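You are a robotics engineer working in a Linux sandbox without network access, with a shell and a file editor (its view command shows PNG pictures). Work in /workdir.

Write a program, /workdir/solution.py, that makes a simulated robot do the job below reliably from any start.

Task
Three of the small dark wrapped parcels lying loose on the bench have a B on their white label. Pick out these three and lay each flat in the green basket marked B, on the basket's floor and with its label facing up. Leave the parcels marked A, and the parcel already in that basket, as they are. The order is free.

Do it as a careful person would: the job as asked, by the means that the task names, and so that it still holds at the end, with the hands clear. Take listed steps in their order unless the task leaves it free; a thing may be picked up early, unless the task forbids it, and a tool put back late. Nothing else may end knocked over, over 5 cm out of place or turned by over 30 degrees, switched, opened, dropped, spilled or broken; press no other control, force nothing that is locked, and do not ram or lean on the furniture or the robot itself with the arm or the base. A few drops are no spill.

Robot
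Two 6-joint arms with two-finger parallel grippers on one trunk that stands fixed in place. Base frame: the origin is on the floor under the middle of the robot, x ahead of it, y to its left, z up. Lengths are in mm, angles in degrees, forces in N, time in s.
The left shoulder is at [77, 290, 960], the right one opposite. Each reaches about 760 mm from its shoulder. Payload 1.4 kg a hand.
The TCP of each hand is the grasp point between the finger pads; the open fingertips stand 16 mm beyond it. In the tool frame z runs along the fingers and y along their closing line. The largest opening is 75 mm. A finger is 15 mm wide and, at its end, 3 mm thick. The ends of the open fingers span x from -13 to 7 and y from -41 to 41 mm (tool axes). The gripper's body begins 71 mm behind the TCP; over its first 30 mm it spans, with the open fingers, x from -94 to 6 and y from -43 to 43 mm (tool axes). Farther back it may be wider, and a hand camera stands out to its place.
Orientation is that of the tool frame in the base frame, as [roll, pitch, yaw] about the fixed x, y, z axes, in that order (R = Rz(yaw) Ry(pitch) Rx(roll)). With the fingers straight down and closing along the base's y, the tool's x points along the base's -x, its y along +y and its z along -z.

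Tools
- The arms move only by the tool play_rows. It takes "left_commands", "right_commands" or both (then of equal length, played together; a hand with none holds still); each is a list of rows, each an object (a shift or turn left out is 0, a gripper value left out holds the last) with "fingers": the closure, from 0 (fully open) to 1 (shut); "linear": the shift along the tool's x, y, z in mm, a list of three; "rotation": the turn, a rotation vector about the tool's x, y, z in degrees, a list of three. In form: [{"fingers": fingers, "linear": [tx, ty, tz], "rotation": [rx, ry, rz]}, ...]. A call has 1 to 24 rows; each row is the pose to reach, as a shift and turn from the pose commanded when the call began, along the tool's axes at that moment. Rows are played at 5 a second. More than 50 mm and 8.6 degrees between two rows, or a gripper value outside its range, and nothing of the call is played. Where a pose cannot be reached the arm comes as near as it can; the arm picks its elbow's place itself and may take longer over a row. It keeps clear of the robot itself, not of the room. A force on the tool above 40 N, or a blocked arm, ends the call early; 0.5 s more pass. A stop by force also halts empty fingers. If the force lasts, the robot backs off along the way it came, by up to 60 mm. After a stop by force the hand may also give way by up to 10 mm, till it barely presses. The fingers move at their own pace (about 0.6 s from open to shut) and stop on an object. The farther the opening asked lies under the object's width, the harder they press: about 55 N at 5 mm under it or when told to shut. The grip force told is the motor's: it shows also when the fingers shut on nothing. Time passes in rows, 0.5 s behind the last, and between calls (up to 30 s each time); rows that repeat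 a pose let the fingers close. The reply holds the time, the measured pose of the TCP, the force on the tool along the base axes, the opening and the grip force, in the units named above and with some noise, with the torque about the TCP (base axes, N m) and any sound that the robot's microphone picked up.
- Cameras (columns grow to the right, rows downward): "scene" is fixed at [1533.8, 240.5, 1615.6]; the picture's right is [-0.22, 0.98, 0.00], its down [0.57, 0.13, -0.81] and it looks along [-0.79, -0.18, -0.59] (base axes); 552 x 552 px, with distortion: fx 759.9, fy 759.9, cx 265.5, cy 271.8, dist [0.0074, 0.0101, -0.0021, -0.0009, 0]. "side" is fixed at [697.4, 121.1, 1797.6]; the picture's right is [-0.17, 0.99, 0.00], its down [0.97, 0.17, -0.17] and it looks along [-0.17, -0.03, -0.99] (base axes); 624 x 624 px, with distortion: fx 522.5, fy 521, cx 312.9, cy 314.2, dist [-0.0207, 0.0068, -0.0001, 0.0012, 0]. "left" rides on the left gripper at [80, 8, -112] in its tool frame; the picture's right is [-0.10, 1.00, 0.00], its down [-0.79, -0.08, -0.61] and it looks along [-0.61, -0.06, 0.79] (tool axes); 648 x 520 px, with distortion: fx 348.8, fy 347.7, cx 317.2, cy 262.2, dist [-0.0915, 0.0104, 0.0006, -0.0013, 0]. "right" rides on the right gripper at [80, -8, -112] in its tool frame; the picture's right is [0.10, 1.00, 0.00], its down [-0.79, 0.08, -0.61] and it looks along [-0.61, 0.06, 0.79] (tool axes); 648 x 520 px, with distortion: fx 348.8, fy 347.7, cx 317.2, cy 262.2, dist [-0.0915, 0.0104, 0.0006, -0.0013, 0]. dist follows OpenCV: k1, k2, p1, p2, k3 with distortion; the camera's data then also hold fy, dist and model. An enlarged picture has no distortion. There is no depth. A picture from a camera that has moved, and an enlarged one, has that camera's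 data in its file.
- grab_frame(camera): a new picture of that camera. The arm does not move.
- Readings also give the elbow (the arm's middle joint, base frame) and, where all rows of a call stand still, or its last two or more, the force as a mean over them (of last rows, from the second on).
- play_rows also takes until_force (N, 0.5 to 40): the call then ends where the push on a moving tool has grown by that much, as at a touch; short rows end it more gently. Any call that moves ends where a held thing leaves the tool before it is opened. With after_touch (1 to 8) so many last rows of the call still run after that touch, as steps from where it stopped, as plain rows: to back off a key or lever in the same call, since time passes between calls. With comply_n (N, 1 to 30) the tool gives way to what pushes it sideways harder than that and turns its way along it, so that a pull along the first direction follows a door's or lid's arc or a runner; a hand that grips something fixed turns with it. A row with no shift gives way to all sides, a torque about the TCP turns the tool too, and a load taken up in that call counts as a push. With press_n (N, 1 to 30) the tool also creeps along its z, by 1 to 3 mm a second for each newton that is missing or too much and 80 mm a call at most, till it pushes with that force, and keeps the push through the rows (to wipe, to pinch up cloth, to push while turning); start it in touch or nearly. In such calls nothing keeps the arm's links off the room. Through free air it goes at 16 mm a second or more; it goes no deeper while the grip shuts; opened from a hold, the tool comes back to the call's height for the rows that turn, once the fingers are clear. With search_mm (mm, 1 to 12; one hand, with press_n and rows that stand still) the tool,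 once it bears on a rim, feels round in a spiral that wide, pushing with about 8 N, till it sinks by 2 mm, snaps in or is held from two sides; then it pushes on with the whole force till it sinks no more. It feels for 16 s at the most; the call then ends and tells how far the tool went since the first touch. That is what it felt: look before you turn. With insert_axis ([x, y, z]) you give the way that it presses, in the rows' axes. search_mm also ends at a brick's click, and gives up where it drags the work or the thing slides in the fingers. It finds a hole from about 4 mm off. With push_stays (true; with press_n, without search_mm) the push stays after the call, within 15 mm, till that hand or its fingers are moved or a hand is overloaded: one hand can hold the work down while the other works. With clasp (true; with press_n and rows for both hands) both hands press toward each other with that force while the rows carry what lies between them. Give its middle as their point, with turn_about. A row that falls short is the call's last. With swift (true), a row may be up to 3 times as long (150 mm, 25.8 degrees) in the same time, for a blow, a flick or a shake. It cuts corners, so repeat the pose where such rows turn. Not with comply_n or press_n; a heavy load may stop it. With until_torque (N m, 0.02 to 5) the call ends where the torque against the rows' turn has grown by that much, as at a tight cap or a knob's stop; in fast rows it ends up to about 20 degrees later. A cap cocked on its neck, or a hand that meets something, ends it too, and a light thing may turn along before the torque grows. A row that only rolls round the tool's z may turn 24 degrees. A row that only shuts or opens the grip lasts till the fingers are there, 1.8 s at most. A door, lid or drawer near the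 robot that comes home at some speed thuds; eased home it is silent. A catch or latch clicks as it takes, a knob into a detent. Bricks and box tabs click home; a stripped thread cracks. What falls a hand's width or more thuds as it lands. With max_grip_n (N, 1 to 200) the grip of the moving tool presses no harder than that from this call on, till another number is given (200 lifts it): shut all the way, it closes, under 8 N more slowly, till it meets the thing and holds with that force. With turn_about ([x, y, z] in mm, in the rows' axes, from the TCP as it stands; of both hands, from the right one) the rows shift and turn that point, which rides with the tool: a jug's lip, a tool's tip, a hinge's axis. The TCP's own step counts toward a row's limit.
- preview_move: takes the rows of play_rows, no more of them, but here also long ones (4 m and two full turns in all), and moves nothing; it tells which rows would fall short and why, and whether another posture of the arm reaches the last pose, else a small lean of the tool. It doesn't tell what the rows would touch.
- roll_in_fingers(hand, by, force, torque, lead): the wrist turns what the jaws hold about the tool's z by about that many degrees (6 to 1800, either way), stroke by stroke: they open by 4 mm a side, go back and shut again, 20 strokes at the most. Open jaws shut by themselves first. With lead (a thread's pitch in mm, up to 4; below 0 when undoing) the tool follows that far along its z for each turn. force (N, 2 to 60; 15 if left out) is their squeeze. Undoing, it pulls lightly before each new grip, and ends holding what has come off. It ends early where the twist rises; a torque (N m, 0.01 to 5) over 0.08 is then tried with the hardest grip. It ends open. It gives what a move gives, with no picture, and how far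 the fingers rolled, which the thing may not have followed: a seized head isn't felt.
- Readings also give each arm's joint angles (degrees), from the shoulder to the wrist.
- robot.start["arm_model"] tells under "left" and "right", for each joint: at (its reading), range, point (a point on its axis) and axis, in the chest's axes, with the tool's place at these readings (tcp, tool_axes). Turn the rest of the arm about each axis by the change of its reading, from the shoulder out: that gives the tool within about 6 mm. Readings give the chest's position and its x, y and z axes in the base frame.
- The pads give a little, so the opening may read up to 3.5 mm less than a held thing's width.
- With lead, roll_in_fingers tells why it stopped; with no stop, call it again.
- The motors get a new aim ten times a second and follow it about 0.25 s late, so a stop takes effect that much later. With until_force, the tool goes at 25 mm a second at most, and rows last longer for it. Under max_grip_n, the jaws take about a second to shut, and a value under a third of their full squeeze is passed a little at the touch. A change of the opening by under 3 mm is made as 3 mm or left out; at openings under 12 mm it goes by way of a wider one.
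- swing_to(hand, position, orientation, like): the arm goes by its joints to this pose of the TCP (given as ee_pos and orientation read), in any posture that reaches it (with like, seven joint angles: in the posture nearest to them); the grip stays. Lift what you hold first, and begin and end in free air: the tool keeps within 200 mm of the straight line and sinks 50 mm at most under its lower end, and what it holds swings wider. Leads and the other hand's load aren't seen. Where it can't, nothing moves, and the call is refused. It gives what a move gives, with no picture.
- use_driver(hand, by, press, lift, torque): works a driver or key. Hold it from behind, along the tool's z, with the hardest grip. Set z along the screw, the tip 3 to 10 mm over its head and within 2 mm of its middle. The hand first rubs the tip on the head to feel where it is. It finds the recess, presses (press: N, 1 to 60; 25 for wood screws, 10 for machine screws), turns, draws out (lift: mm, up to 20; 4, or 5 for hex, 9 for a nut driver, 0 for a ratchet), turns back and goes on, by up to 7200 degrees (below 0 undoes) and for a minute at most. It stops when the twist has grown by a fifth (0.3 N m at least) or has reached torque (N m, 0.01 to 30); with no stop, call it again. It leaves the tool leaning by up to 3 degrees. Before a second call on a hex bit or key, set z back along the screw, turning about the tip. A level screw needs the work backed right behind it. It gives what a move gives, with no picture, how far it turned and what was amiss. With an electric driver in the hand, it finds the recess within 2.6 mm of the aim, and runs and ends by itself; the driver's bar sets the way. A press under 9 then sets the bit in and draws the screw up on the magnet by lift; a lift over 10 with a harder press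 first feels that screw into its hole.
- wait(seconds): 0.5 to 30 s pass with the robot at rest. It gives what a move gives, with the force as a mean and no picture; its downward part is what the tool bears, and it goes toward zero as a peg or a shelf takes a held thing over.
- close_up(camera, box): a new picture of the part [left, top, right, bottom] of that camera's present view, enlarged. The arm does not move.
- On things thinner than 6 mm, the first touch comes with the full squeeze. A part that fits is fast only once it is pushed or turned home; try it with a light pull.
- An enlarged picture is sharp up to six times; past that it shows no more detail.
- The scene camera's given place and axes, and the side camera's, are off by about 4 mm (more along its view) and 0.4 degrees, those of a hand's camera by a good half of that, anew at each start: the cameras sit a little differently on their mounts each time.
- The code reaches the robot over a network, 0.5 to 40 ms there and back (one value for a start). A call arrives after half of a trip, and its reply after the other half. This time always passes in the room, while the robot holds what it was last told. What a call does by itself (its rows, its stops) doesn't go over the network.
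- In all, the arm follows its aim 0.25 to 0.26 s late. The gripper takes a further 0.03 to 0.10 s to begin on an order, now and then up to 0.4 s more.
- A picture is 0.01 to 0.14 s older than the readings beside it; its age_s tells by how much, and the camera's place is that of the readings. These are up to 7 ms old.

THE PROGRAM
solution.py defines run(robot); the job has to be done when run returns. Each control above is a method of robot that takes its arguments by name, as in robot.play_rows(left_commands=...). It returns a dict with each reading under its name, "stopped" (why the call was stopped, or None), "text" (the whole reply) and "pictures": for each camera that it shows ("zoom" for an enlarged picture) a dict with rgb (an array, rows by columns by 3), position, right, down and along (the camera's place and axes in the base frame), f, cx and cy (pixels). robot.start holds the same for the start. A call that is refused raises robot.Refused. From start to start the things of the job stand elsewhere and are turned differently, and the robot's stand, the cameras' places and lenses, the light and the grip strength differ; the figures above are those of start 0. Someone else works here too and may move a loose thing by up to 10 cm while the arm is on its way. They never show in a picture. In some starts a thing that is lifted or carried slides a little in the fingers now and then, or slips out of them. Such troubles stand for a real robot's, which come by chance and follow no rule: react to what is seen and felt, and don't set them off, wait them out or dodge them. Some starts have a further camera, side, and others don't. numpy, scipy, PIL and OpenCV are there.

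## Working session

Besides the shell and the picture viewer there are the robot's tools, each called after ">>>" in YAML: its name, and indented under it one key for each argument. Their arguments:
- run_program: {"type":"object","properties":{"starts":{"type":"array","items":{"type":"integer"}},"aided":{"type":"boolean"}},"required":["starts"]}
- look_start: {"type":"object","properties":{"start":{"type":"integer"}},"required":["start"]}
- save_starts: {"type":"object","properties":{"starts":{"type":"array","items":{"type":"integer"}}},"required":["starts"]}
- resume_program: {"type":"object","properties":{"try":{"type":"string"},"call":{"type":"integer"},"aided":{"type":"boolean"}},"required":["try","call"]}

Start 0 reads:
time: 0.0
left_ee_pos: [303.1, 135.7, 982.2]
left_orientation: [-179.5, -0.2, 179.8]
left_ft_force: [0.2, 0.2, -0.2]
left_moment: [0.01, 0.01, 0.02]
left_gripper_width: 75.2
left_finger_force: 0.0
left_joint angles: [29.6, 12.7, 0.0, 89.9, 77.3, 89.5, 29.3]
left_elbow: [128.1, 260.8, 1217.9]
right_ee_pos: [259.8, -80.1, 982.1]
right_orientation: [179.5, -0.1, -179.9]
right_ft_force: [-0.6, -0.4, -1.6]
right_moment: [0.01, -0.02, 0.02]
right_gripper_width: 75.2
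right_finger_force: 0.0
right_joint angles: [41.9, 12.0, 0.0, 90.8, 76.9, 89.6, 41.7]
right_elbow: [115.9, -249.8, 1218.0]
chest position: [-0.0, 0.0, 959.9]
chest axes: [[1.0, 0.0, 0.0], [0.0, 1.0, 0.0], [0.0, 0.0, 1.0]]
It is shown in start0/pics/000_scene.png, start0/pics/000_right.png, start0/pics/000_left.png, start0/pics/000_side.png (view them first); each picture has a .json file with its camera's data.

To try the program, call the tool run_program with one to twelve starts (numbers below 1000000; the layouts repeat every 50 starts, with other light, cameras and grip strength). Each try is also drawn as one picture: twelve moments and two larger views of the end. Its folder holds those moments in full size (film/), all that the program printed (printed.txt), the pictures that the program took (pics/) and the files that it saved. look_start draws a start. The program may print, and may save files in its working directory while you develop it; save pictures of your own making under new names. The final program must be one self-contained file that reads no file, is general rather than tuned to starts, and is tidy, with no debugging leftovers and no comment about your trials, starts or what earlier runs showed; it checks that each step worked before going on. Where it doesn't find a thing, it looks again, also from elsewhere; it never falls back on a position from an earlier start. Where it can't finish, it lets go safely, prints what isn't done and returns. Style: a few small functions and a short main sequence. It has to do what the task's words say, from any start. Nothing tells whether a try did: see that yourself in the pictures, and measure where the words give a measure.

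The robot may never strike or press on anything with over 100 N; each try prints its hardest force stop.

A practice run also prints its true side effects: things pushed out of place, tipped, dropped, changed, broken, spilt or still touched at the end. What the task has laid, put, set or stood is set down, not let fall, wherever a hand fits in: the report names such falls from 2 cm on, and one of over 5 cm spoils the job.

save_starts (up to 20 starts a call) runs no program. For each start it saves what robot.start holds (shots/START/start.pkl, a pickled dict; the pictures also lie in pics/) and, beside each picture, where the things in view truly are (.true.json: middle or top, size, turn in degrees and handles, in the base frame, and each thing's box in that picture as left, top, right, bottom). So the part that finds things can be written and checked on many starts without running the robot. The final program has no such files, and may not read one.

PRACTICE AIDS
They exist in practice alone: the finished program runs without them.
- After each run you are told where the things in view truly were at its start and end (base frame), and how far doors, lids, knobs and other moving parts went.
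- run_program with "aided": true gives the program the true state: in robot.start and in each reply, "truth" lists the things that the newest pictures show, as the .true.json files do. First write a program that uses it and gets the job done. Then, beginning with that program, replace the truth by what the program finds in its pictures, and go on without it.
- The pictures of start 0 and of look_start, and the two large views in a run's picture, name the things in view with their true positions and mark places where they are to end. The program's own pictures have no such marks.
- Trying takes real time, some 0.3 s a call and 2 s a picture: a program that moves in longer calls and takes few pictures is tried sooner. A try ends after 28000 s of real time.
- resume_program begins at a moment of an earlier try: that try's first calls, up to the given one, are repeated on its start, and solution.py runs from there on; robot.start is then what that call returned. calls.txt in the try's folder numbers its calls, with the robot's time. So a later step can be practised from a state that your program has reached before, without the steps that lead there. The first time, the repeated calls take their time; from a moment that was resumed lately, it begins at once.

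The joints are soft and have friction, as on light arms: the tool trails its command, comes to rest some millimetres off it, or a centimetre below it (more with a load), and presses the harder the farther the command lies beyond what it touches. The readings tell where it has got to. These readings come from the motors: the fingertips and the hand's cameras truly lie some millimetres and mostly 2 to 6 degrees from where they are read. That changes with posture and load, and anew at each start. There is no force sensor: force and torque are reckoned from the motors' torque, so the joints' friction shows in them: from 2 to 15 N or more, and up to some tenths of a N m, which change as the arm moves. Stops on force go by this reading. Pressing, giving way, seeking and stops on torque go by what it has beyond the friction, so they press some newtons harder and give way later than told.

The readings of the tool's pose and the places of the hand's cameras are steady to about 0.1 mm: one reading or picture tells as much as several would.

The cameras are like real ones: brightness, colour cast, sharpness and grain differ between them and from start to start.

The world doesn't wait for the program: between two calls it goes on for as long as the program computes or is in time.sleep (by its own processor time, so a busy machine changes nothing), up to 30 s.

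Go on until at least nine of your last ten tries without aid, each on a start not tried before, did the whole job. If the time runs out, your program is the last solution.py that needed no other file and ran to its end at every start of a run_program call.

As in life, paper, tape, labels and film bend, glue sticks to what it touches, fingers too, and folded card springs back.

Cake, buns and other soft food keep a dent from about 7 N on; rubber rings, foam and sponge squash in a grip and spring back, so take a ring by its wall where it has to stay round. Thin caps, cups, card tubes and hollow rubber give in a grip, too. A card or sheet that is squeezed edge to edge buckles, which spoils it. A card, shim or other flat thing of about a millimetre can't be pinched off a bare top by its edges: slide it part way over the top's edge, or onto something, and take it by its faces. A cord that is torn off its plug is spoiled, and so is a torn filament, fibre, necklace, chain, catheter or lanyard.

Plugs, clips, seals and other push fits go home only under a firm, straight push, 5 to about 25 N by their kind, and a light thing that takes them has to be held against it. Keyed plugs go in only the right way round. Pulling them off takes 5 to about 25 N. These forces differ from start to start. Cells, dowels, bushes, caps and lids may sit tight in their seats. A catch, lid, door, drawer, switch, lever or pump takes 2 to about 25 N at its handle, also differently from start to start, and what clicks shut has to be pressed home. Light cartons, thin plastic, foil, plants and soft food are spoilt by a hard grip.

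```bash
cd /workdir; ls -laR . | head -60; cat start0/pics/*.json | head -150; nproc; python3 -V; pip list 2>/dev/null
```

```text
.:
total 16
drwxr-xr-x  4 agent agent 4096 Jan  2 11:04 .
drwxr-xr-x 22 root  root  4096 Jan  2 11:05 ..
drwxr-xr-x  2 agent agent 4096 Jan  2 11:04 pics
drwxr-xr-x  3 agent agent 4096 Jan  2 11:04 start0

./pics:
total 8
drwxr-xr-x 2 agent agent 4096 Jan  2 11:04 .
drwxr-xr-x 4 agent agent 4096 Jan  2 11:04 ..

./start0:
total 12
drwxr-xr-x 3 agent agent 4096 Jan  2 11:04 .
drwxr-xr-x 4 agent agent 4096 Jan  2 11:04 ..
drwxr-xr-x 2 agent agent 4096 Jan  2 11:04 pics

./start0/pics:
total 1796
drwxr-xr-x 2 agent agent   4096 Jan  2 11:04 .
drwxr-xr-x 3 agent agent   4096 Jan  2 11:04 ..
-rw-r--r-- 1 agent agent    276 Jan  1  1970 000_left.json
-rw-r--r-- 1 agent agent 467111 Jan  1  1970 000_left.png
-rw-r--r-- 1 agent agent    275 Jan  1  1970 000_right.json
-rw-r--r-- 1 agent agent 441088 Jan  1  1970 000_right.png
-rw-r--r-- 1 agent agent    276 Jan  1  1970 000_scene.json
-rw-r--r-- 1 agent agent 451571 Jan  1  1970 000_scene.png
-rw-r--r-- 1 agent agent    275 Jan  1  1970 000_side.json
-rw-r--r-- 1 agent agent 445355 Jan  1  1970 000_side.png
{"position": [223.7, 144.9, 1094.0], "right": [0.1025, 0.9947, -0.009], "down": [0.7882, -0.0756, 0.6107], "along": [0.6068, -0.0697, -0.7918], "f": 348.8, "cx": 317.2, "cy": 262.2, "fy": 347.7, "dist": [-0.0915, 0.0104, 0.0006, -0.0013, 0], "model": "radial", "age_s": 0.028}{"position": [180.6, -89.3, 1093.7], "right": [-0.0986, 0.9951, 0.0086], "down": [0.7876, 0.0728, 0.6119], "along": [0.6083, 0.0671, -0.7909], "f": 348.8, "cx": 317.2, "cy": 262.2, "fy": 347.7, "dist": [-0.0915, 0.0104, 0.0006, -0.0013, 0], "model": "radial", "age_s": 0.026}{"position": [1533.8, 240.5, 1615.6], "right": [-0.2167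, 0.9762, 0.0], "down": [0.5731, 0.1272, -0.8095], "along": [-0.7903, -0.1754, -0.5871], "f": 759.9, "cx": 265.5, "cy": 271.8, "fy": 759.9, "dist": [0.0074, 0.0101, -0.0021, -0.0009, 0], "model": "radial", "age_s": 0.035}{"position": [697.4, 121.1, 1797.6], "right": [-0.1693, 0.9856, 0.0], "down": [0.9712, 0.1668, -0.1701], "along": [-0.1677, -0.0288, -0.9854], "f": 522.5, "cx": 312.9, "cy": 314.2, "fy": 521.0, "dist": [-0.0207, 0.0068, -0.0001, 0.0012, 0], "model": "radial", "age_s": 0.022}2
Python 3.13.15
```

View /workdir/start0/pics/000_scene.png

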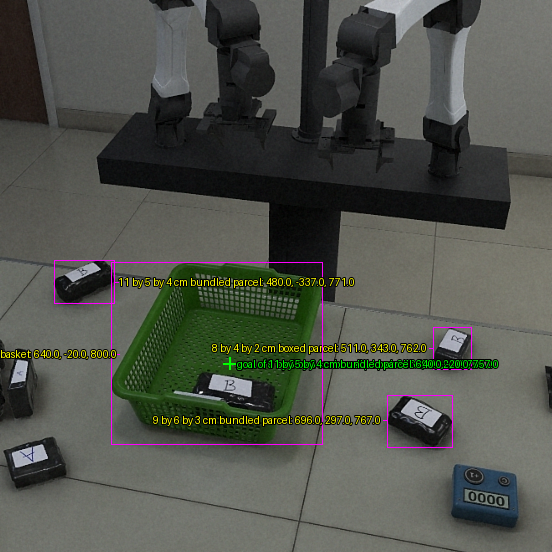

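View /workdir/start0/pics/000_side.png

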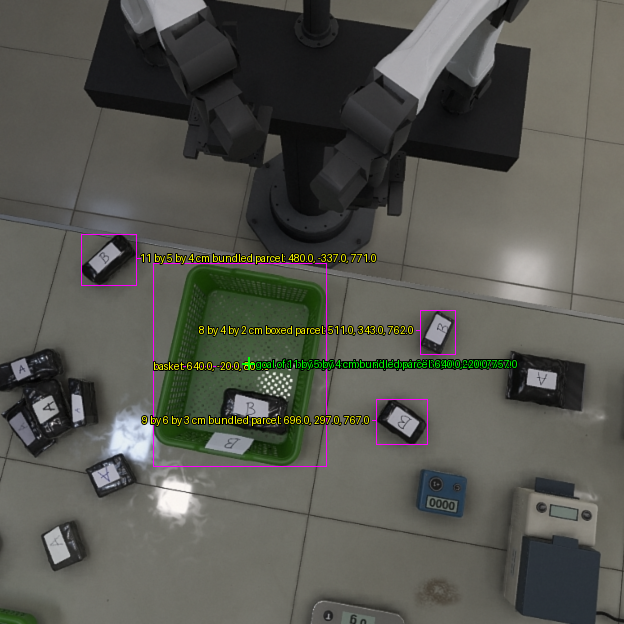

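View /workdir/start0/pics/000_left.png

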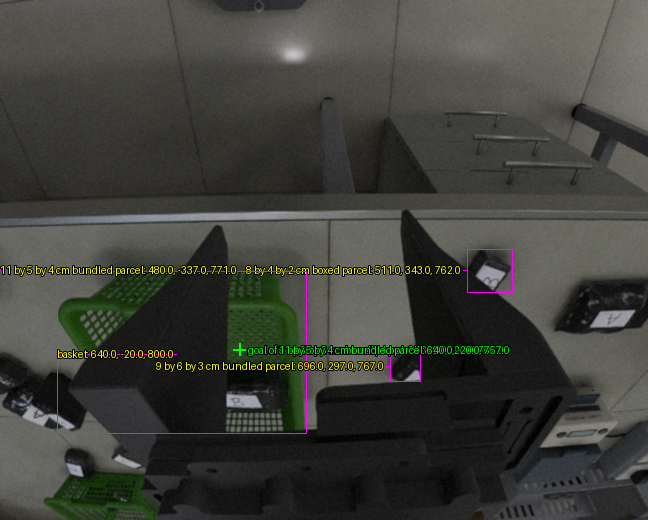

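View /workdir/start0/pics/000_right.png

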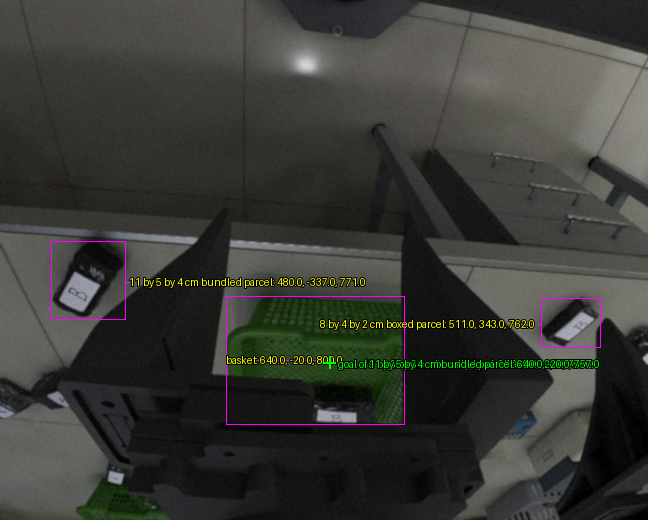

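>>> save_starts:
  starts: [0,1,2,3,4,5,6,7,8,9,10,11,12,13,14,15,16,17,18,19]

```text
shots/0: start.pkl, pics/000_scene.true.json, pics/000_right.true.json, pics/000_left.true.json, pics/000_side.true.json
shots/1: start.pkl, pics/000_scene.true.json, pics/000_right.true.json, pics/000_left.true.json, pics/000_side.true.json
shots/2: start.pkl, pics/000_scene.true.json, pics/000_right.true.json, pics/000_left.true.json, pics/000_side.true.json
shots/3: start.pkl, pics/000_scene.true.json, pics/000_right.true.json, pics/000_left.true.json, pics/000_side.true.json
shots/4: start.pkl, pics/000_scene.true.json, pics/000_right.true.json, pics/000_left.true.json, pics/000_side.true.json
shots/5: start.pkl, pics/000_scene.true.json, pics/000_right.true.json, pics/000_left.true.json, pics/000_side.true.json
shots/6: start.pkl, pics/000_scene.true.json, pics/000_right.true.json, pics/000_left.true.json, pics/000_side.true.json
shots/7: start.pkl, pics/000_scene.true.json, pics/000_right.true.json, pics/000_left.true.json, pics/000_side.true.json
shots/8: start.pkl, pics/000_scene.true.json, pics/000_right.true.json, pics/000_left.true.json, pics/000_side.true.json
shots/9: start.pkl, pics/000_scene.true.json, pics/000_right.true.json, pics/000_left.true.json, pics/000_side.true.json
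shots/10: start.pkl, pics/000_scene.true.json, pics/000_right.true.json, pics/000_left.true.json, pics/000_side.true.json
shots/11: start.pkl, pics/000_scene.true.json, pics/000_right.true.json, pics/000_left.true.json, pics/000_side.true.json
shots/12: start.pkl, pics/000_scene.true.json, pics/000_right.true.json, pics/000_left.true.json, pics/000_side.true.json
shots/13: start.pkl, pics/000_scene.true.json, pics/000_right.true.json, pics/000_left.true.json, pics/000_side.true.json
shots/14: start.pkl, pics/000_scene.true.json, pics/000_right.true.json, pics/000_left.true.json, pics/000_side.true.json
shots/15: start.pkl, pics/000_scene.true.json, pics/000_right.true.json, pics/000_left.true.json, pics/000_side.true.json
shots/16: start.pkl, pics/000_scene.true.json, pics/000_right.true.json, pics/000_left.true.json, pics/000_side.true.json
shots/17: start.pkl, pics/000_scene.true.json, pics/000_right.true.json, pics/000_left.true.json, pics/000_side.true.json
shots/18: start.pkl, pics/000_scene.true.json, pics/000_right.true.json, pics/000_left.true.json, pics/000_side.true.json
shots/19: start.pkl, pics/000_scene.true.json, pics/000_right.true.json, pics/000_left.true.json, pics/000_side.true.json
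```

```bash
cd /workdir; ls -R shots | head -40; python3 -c "
import numpy, scipy, cv2, PIL; print(numpy.__version__, scipy.__version__, cv2.__version__, PIL.__version__)"; python3 -c "import torch" ; python3 -c "import sklearn"; python3 -c "import matplotlib"; free -g; which gcc g++ cc
```

```text
shots:
0
1
10
11
12
13
14
15
16
17
18
19
2
3
4
5
6
7
8
9

shots/0:
pics
start.pkl

shots/0/pics:
000_left.json
000_left.png
000_left.true.json
000_right.json
000_right.png
000_right.true.json
000_scene.json
000_scene.png
000_scene.true.json
000_side.json
000_side.png
000_side.true.json

2.3.5 1.16.1 4.12.0 12.3.0
               total        used        free      shared  buff/cache   available
Mem:               3           0           3           0           0           3
Swap:              0           0           0Traceback (most recent call last):
  File "<string>", line 1, in <module>
    import torch
ModuleNotFoundError: No module named 'torch'
Traceback (most recent call last):
  File "<string>", line 1, in <module>
    import sklearn
ModuleNotFoundError: No module named 'sklearn'
Traceback (most recent call last):
  File "<string>", line 1, in <module>
    import matplotlib
ModuleNotFoundError: No module named 'matplotlib'
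which: no gcc in (/usr/local/sbin:/usr/local/bin:/usr/sbin:/usr/bin:/sbin:/bin)
which: no g++ in (/usr/local/sbin:/usr/local/bin:/usr/sbin:/usr/bin:/sbin:/bin)
which: no cc in (/usr/local/sbin:/usr/local/bin:/usr/sbin:/usr/bin:/sbin:/bin)
```

```bash
cd /workdir; cat shots/0/pics/000_side.true.json; echo; python3 -c "
import pickle
s=pickle.load(open('shots/0/start.pkl','rb'))
for k,v in s.items():
    if k=='pictures':
        for c,p in v.items(): print(c,{a:(b.shape if a=='rgb' else b) for a,b in p.items()})
    else: print(k,':',v)
"
```

```text
{"time_s": 0.0, "things": [{"name": "8 by 4 by 2 cm boxed parcel", "centre": [511.0, 343.0, 762.0], "size": [78.0, 44.0, 23.0], "yaw": 163.0, "tilt": 0, "foot_top_z": [750.0, 773.0], "box": [420, 310, 455, 354]}, {"name": "basket", "centre": [640.0, -20.0, 800.0], "size": [269.0, 342.0, 100.0], "yaw": -90.0, "tilt": 0, "foot_top_z": [750.0, 850.0], "box": [153, 263, 326, 466]}, {"name": "9 by 6 by 3 cm bundled parcel", "centre": [696.0, 297.0, 767.0], "size": [86.0, 57.0, 33.0], "yaw": -115.0, "tilt": 0, "foot_top_z": [750.0, 783.0], "box": [376, 399, 427, 444]}, {"name": "11 by 5 by 4 cm bundled parcel", "centre": [480.0, -337.0, 771.0], "size": [109.0, 50.0, 42.0], "yaw": 144.0, "tilt": 0, "foot_top_z": [750.0, 792.0], "box": [81, 234, 136, 285]}]}
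stopped : None
text : time: 0.0
left_ee_pos: [303.1, 135.7, 982.2]
left_orientation: [-179.5, -0.2, 179.8]
left_ft_force: [0.2, 0.2, -0.2]
left_moment: [0.01, 0.01, 0.02]
left_gripper_width: 75.2
left_finger_force: 0.0
left_joint angles: [29.6, 12.7, 0.0, 89.9, 77.3, 89.5, 29.3]
left_elbow: [128.1, 260.8, 1217.9]
right_ee_pos: [259.8, -80.1, 982.1]
right_orientation: [179.5, -0.1, -179.9]
right_ft_force: [-0.6, -0.4, -1.6]
right_moment: [0.01, -0.02, 0.02]
right_gripper_width: 75.2
right_finger_force: 0.0
right_joint angles: [41.9, 12.0, 0.0, 90.8, 76.9, 89.6, 41.7]
right_elbow: [115.9, -249.8, 1218.0]
chest position: [-0.0, 0.0, 959.9]
chest axes: [[1.0, 0.0, 0.0], [0.0, 1.0, 0.0], [0.0, 0.0, 1.0]]
time : 0.0
left_ee_pos : [303.1, 135.7, 982.2]
left_orientation : [-179.5, -0.2, 179.8]
left_ft_force : [0.2, 0.2, -0.2]
left_moment : [0.01, 0.01, 0.02]
left_gripper_width : 75.2
left_finger_force : 0.0
left_joint angles : [29.6, 12.7, 0.0, 89.9, 77.3, 89.5, 29.3]
left_elbow : [128.1, 260.8, 1217.9]
right_ee_pos : [259.8, -80.1, 982.1]
right_orientation : [179.5, -0.1, -179.9]
right_ft_force : [-0.6, -0.4, -1.6]
right_moment : [0.01, -0.02, 0.02]
right_gripper_width : 75.2
right_finger_force : 0.0
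right_joint angles : [41.9, 12.0, 0.0, 90.8, 76.9, 89.6, 41.7]
right_elbow : [115.9, -249.8, 1218.0]
chest position : [-0.0, 0.0, 959.9]
chest axes : [[1.0, 0.0, 0.0], [0.0, 1.0, 0.0], [0.0, 0.0, 1.0]]
scene {'position': array([1533.8,  240.5, 1615.6]), 'right': array([-0.2167,  0.9762,  0.    ]), 'down': array([ 0.5731,  0.1272, -0.8095]), 'along': array([-0.7903, -0.1754, -0.5871]), 'f': 759.9, 'cx': 265.5, 'cy': 271.8, 'fy': 759.9, 'dist': array([ 0.0074,  0.0101, -0.0021, -0.0009,  0.    ]), 'model': 'radial', 'age_s': 0.035, 'rgb': (552, 552, 3)}
right {'position': array([ 180.6,  -89.3, 1093.7]), 'right': array([-0.0986,  0.9951,  0.0086]), 'down': array([0.7876, 0.0728, 0.6119]), 'along': array([ 0.6083,  0.0671, -0.7909]), 'f': 348.8, 'cx': 317.2, 'cy': 262.2, 'fy': 347.7, 'dist': array([-0.0915,  0.0104,  0.0006, -0.0013,  0.    ]), 'model': 'radial', 'age_s': 0.026, 'rgb': (520, 648, 3)}
left {'position': array([ 223.7,  144.9, 1094. ]), 'right': array([ 0.1025,  0.9947, -0.009 ]), 'down': array([ 0.7882, -0.0756,  0.6107]), 'along': array([ 0.6068, -0.0697, -0.7918]), 'f': 348.8, 'cx': 317.2, 'cy': 262.2, 'fy': 347.7, 'dist': array([-0.0915,  0.0104,  0.0006, -0.0013,  0.    ]), 'model': 'radial', 'age_s': 0.028, 'rgb': (520, 648, 3)}
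side {'position': array([ 697.4,  121.1, 1797.6]), 'right': array([-0.1693,  0.9856,  0.    ]), 'down': array([ 0.9712,  0.1668, -0.1701]), 'along': array([-0.1677, -0.0288, -0.9854]), 'f': 522.5, 'cx': 312.9, 'cy': 314.2, 'fy': 521.0, 'dist': array([-0.0207,  0.0068, -0.0001,  0.0012,  0.    ]), 'model': 'radial', 'age_s': 0.022, 'rgb': (624, 624, 3)}
arm_model : {'left': {'at': [29.55, 12.73, 0.0, 89.9, 77.25, 89.47, 29.33], 'range': [[-148.0, 173.0], [-88.0, 118.0], [0.0, 0.0], [2.0, 175.0], [-88.0, 88.0], [2.0, 178.0], [-118.0, 118.0]], 'point': [[60.0, 300.0, -40.9], [77.4, 290.1, 0.0], [77.4, 290.1, 0.0], [128.0, 261.4, 257.5], [347.4, 137.0, 262.5], [381.9, 117.5, 188.6], [347.4, 136.7, 153.2]], 'axis': [[0.0, 0.0, -1.0], [0.4932, 0.8699, 0.0], [0.0, 0.0, 0.0], [0.4932, 0.8699, 0.0], [0.4932, 0.8699, 0.0], [0.8699, -0.4932, 0.0021], [0.0028, 0.0091, 1.0]], 'slides': [False, False, False, False, False, False, False], 'tcp': [303.1, 135.6, 22.3], 'tool_axes': [[-1.0, 0.004, 0.0027], [0.0039, 1.0, -0.0091], [-0.0028, -0.0091, -1.0]]}, 'right': {'at': [41.85, 12.01, 0.0, 90.79, 76.92, 89.6, 41.73], 'range': [[-148.0, 173.0], [-88.0, 118.0], [0.0, 0.0], [2.0, 175.0], [-88.0, 88.0], [2.0, 178.0], [-118.0, 118.0]], 'point': [[60.0, -300.0, -40.9], [74.9, -286.6, 0.0], [74.9, -286.6, 0.0], [115.8, -250.0, 258.2], [303.7, -81.7, 262.5], [333.4, -55.2, 188.7], [303.9, -81.2, 153.2]], 'axis': [[0.0, 0.0, 1.0], [-0.6672, 0.7449, 0.0], [0.0, 0.0, 0.0], [-0.6672, 0.7449, 0.0], [-0.6672, 0.7449, 0.0], [-0.7449, -0.6672, -0.0049], [-0.001, 0.0085, -1.0]], 'slides': [False, False, False, False, False, False, False], 'tcp': [259.8, -80.2, 22.2], 'tool_axes': [[-1.0, -0.0021, 0.001], [-0.0021, 1.0, 0.0085], [-0.001, 0.0085, -1.0]]}}
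```

```bash
cd /workdir; mkdir -p dev view; cat > dev/mont.py <<'E'
import pickle,sys,cv2,numpy as np
def load(s): return pickle.load(open(f'/workdir/shots/{s}/start.pkl','rb'))
def mont(ims,cols,w=None):
    H=max(i.shape[0] for i in ims); W=max(i.shape[1] for i in ims)
    rows=(len(ims)+cols-1)//cols
    out=np.zeros((rows*H,cols*W,3),np.uint8)
    for k,i in enumerate(ims):
        if i.ndim==2: i=np.dstack([i]*3)
        out[k//cols*H:k//cols*H+i.shape[0],k%cols*W:k%cols*W+i.shape[1]]=i
    return out
def save(p,rgb): cv2.imwrite(p,rgb[...,::-1])
if __name__=='__main__':
    cam=sys.argv[1]; ss=[int(a) for a in sys.argv[3:]]
    ims=[]
    for s in ss:
        i=load(s)['pictures'][cam]['rgb'].copy(); cv2.putText(i,str(s),(5,25),0,0.9,(255,255,0),2); ims.append(i)
    save(sys.argv[2],mont(ims,3))
E
python3 dev/mont.py scene view/a.png 1 2 3 4 5 6 7 8 9; python3 dev/mont.py side view/b.png 1 2 3 4 5 6 7 8 9
python3 - <<'E'
import json,pickle,glob
for s in range(20):
    T={}
    for f in glob.glob(f'shots/{s}/pics/*.true.json'):
        for t in json.load(open(f))['things']: T[t['name']+str(t['centre'])]=t
    st=pickle.load(open(f'shots/{s}/start.pkl','rb'))
    print(s,list(st['pictures']),st['chest position'],st['left_ee_pos'],st['right_ee_pos'], st['pictures']['scene']['position'],st['pictures']['scene']['f'],st['pictures']['left']['f'])
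    for t in T.values(): print('    ',t['name'],t['centre'],t['size'],t['yaw'],t['tilt'],t['foot_top_z'])
E
```

```text
0 ['scene', 'right', 'left', 'side'] [-0.0, 0.0, 959.9] [303.1, 135.7, 982.2] [259.8, -80.1, 982.1] [1533.8  240.5 1615.6] 759.9 348.8
     8 by 4 by 2 cm boxed parcel [511.0, 343.0, 762.0] [78.0, 44.0, 23.0] 163.0 0 [750.0, 773.0]
     basket [640.0, -20.0, 800.0] [269.0, 342.0, 100.0] -90.0 0 [750.0, 850.0]
     9 by 6 by 3 cm bundled parcel [696.0, 297.0, 767.0] [86.0, 57.0, 33.0] -115.0 0 [750.0, 783.0]
     11 by 5 by 4 cm bundled parcel [480.0, -337.0, 771.0] [109.0, 50.0, 42.0] 144.0 0 [750.0, 792.0]
1 ['scene', 'right', 'left', 'side'] [-0.2, -0.1, 960.2] [251.0, 476.6, 1016.4] [312.9, -110.5, 981.3] [ 915.7  533.  1556.4] 568.4 348.8
     8 by 4 by 2 cm boxed parcel [407.0, 265.0, 762.0] [78.0, 44.0, 23.0] -14.0 0 [750.0, 773.0]
     basket [590.0, -20.0, 800.0] [269.0, 342.0, 100.0] -90.0 0 [750.0, 850.0]
     9 by 6 by 3 cm bundled parcel [539.0, 249.0, 767.0] [86.0, 57.0, 33.0] -24.0 0 [750.0, 783.0]
     11 by 5 by 4 cm bundled parcel [561.0, -227.0, 771.0] [109.0, 50.0, 42.0] 53.0 0 [750.0, 792.0]
     unsealed soft mailer [520.0, 568.0, 765.0] [151.0, 95.0, 30.0] -90.0 0 [750.0, 780.0]
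     13 by 7 by 5 cm bundled parcel [675.0, 16.0, 778.0] [131.0, 71.0, 48.0] -90.0 0 [754.0, 802.0]
2 ['scene', 'right', 'left', 'side'] [-0.0, -0.0, 960.0] [255.1, 474.1, 980.9] [311.1, -116.7, 982.4] [ 383.3  613.6 1662.5] 705.6 348.8
     8 by 4 by 2 cm boxed parcel [444.0, 211.0, 762.0] [78.0, 44.0, 23.0] -153.0 0 [750.0, 773.0]
     basket [540.0, -20.0, 800.0] [269.0, 342.0, 100.0] -90.0 0 [750.0, 850.0]
     9 by 6 by 3 cm bundled parcel [505.0, 330.0, 767.0] [86.0, 57.0, 33.0] 114.0 0 [750.0, 783.0]
     11 by 5 by 4 cm bundled parcel [452.0, -324.0, 771.0] [109.0, 50.0, 42.0] 155.0 0 [750.0, 792.0]
     unsealed soft mailer [470.0, 568.0, 765.0] [151.0, 95.0, 30.0] -90.0 0 [750.0, 780.0]
     13 by 7 by 5 cm bundled parcel [625.0, 16.0, 778.0] [131.0, 71.0, 48.0] -90.0 0 [754.0, 802.0]
3 ['scene', 'right', 'left', 'side'] [0.0, 0.1, 959.9] [291.2, 164.9, 1009.3] [313.2, -116.1, 981.8] [1040.   534.1 1450.7] 518.4 348.8
     8 by 4 by 2 cm boxed parcel [498.0, 396.0, 762.0] [78.0, 44.0, 23.0] 91.0 0 [750.0, 773.0]
     basket [640.0, 30.0, 800.0] [269.0, 342.0, 100.0] -90.0 0 [750.0, 850.0]
     9 by 6 by 3 cm bundled parcel [695.0, 233.0, 767.0] [86.0, 57.0, 33.0] 84.0 0 [750.0, 783.0]
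     11 by 5 by 4 cm bundled parcel [537.0, -229.0, 771.0] [109.0, 50.0, 42.0] -115.0 0 [750.0, 792.0]
4 ['scene', 'right', 'left', 'side'] [0.0, -0.2, 960.0] [237.4, 493.8, 980.9] [265.3, -67.7, 983.1] [ 807.  -436.4 1598.5] 620.5 348.8
     8 by 4 by 2 cm boxed parcel [454.0, 366.0, 762.0] [78.0, 44.0, 23.0] 95.0 0 [750.0, 773.0]
     basket [640.0, 30.0, 800.0] [269.0, 342.0, 100.0] -90.0 0 [750.0, 850.0]
     9 by 6 by 3 cm bundled parcel [596.0, 258.0, 767.0] [86.0, 57.0, 33.0] -154.0 0 [750.0, 783.0]
     11 by 5 by 4 cm bundled parcel [487.0, -190.0, 771.0] [109.0, 50.0, 42.0] 76.0 0 [750.0, 792.0]
     unsealed soft mailer [570.0, 618.0, 765.0] [151.0, 95.0, 30.0] -90.0 0 [750.0, 780.0]
5 ['scene', 'right', 'left', 'side'] [0.1, -0.2, 959.8] [261.3, 75.6, 981.6] [336.4, -204.1, 981.9] [1137.8  233.2 1384.4] 544.3 348.8
     8 by 4 by 2 cm boxed parcel [368.0, 265.0, 762.0] [78.0, 44.0, 23.0] 82.0 0 [750.0, 773.0]
     basket [540.0, -70.0, 800.0] [269.0, 342.0, 100.0] -90.0 0 [750.0, 850.0]
     9 by 6 by 3 cm bundled parcel [652.0, 173.0, 767.0] [86.0, 57.0, 33.0] -15.0 0 [750.0, 783.0]
     11 by 5 by 4 cm bundled parcel [490.0, -362.0, 771.0] [109.0, 50.0, 42.0] 45.0 0 [750.0, 792.0]
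     13 by 7 by 5 cm bundled parcel [625.0, -34.0, 778.0] [131.0, 71.0, 48.0] -90.0 0 [754.0, 802.0]
     10 by 3 by 7 cm boxed parcel [665.0, -363.0, 783.0] [96.0, 28.0, 65.0] -160.0 0 [750.0, 815.0]
6 ['scene', 'right', 'left', 'side'] [-0.0, -0.0, 959.9] [357.2, 239.2, 981.6] [268.4, -52.6, 1008.2] [1409.7  451.5 1520.9] 759.9 348.8
     8 by 4 by 2 cm boxed parcel [378.0, 280.0, 762.0] [78.0, 44.0, 23.0] 73.0 0 [750.0, 773.0]
     basket [540.0, 30.0, 800.0] [269.0, 342.0, 100.0] -90.0 0 [750.0, 850.0]
     9 by 6 by 3 cm bundled parcel [575.0, 377.0, 767.0] [86.0, 57.0, 33.0] -150.0 0 [750.0, 783.0]
     11 by 5 by 4 cm bundled parcel [445.0, -267.0, 771.0] [109.0, 50.0, 42.0] 25.0 0 [750.0, 792.0]
     13 by 7 by 5 cm bundled parcel [625.0, 66.0, 778.0] [131.0, 71.0, 48.0] -90.0 0 [754.0, 802.0]
     unsealed soft mailer [470.0, 618.0, 765.0] [151.0, 95.0, 30.0] -90.0 0 [750.0, 780.0]Traceback (most recent call last):
  File "<stdin>", line 8, in <module>
KeyError: 'size'
```

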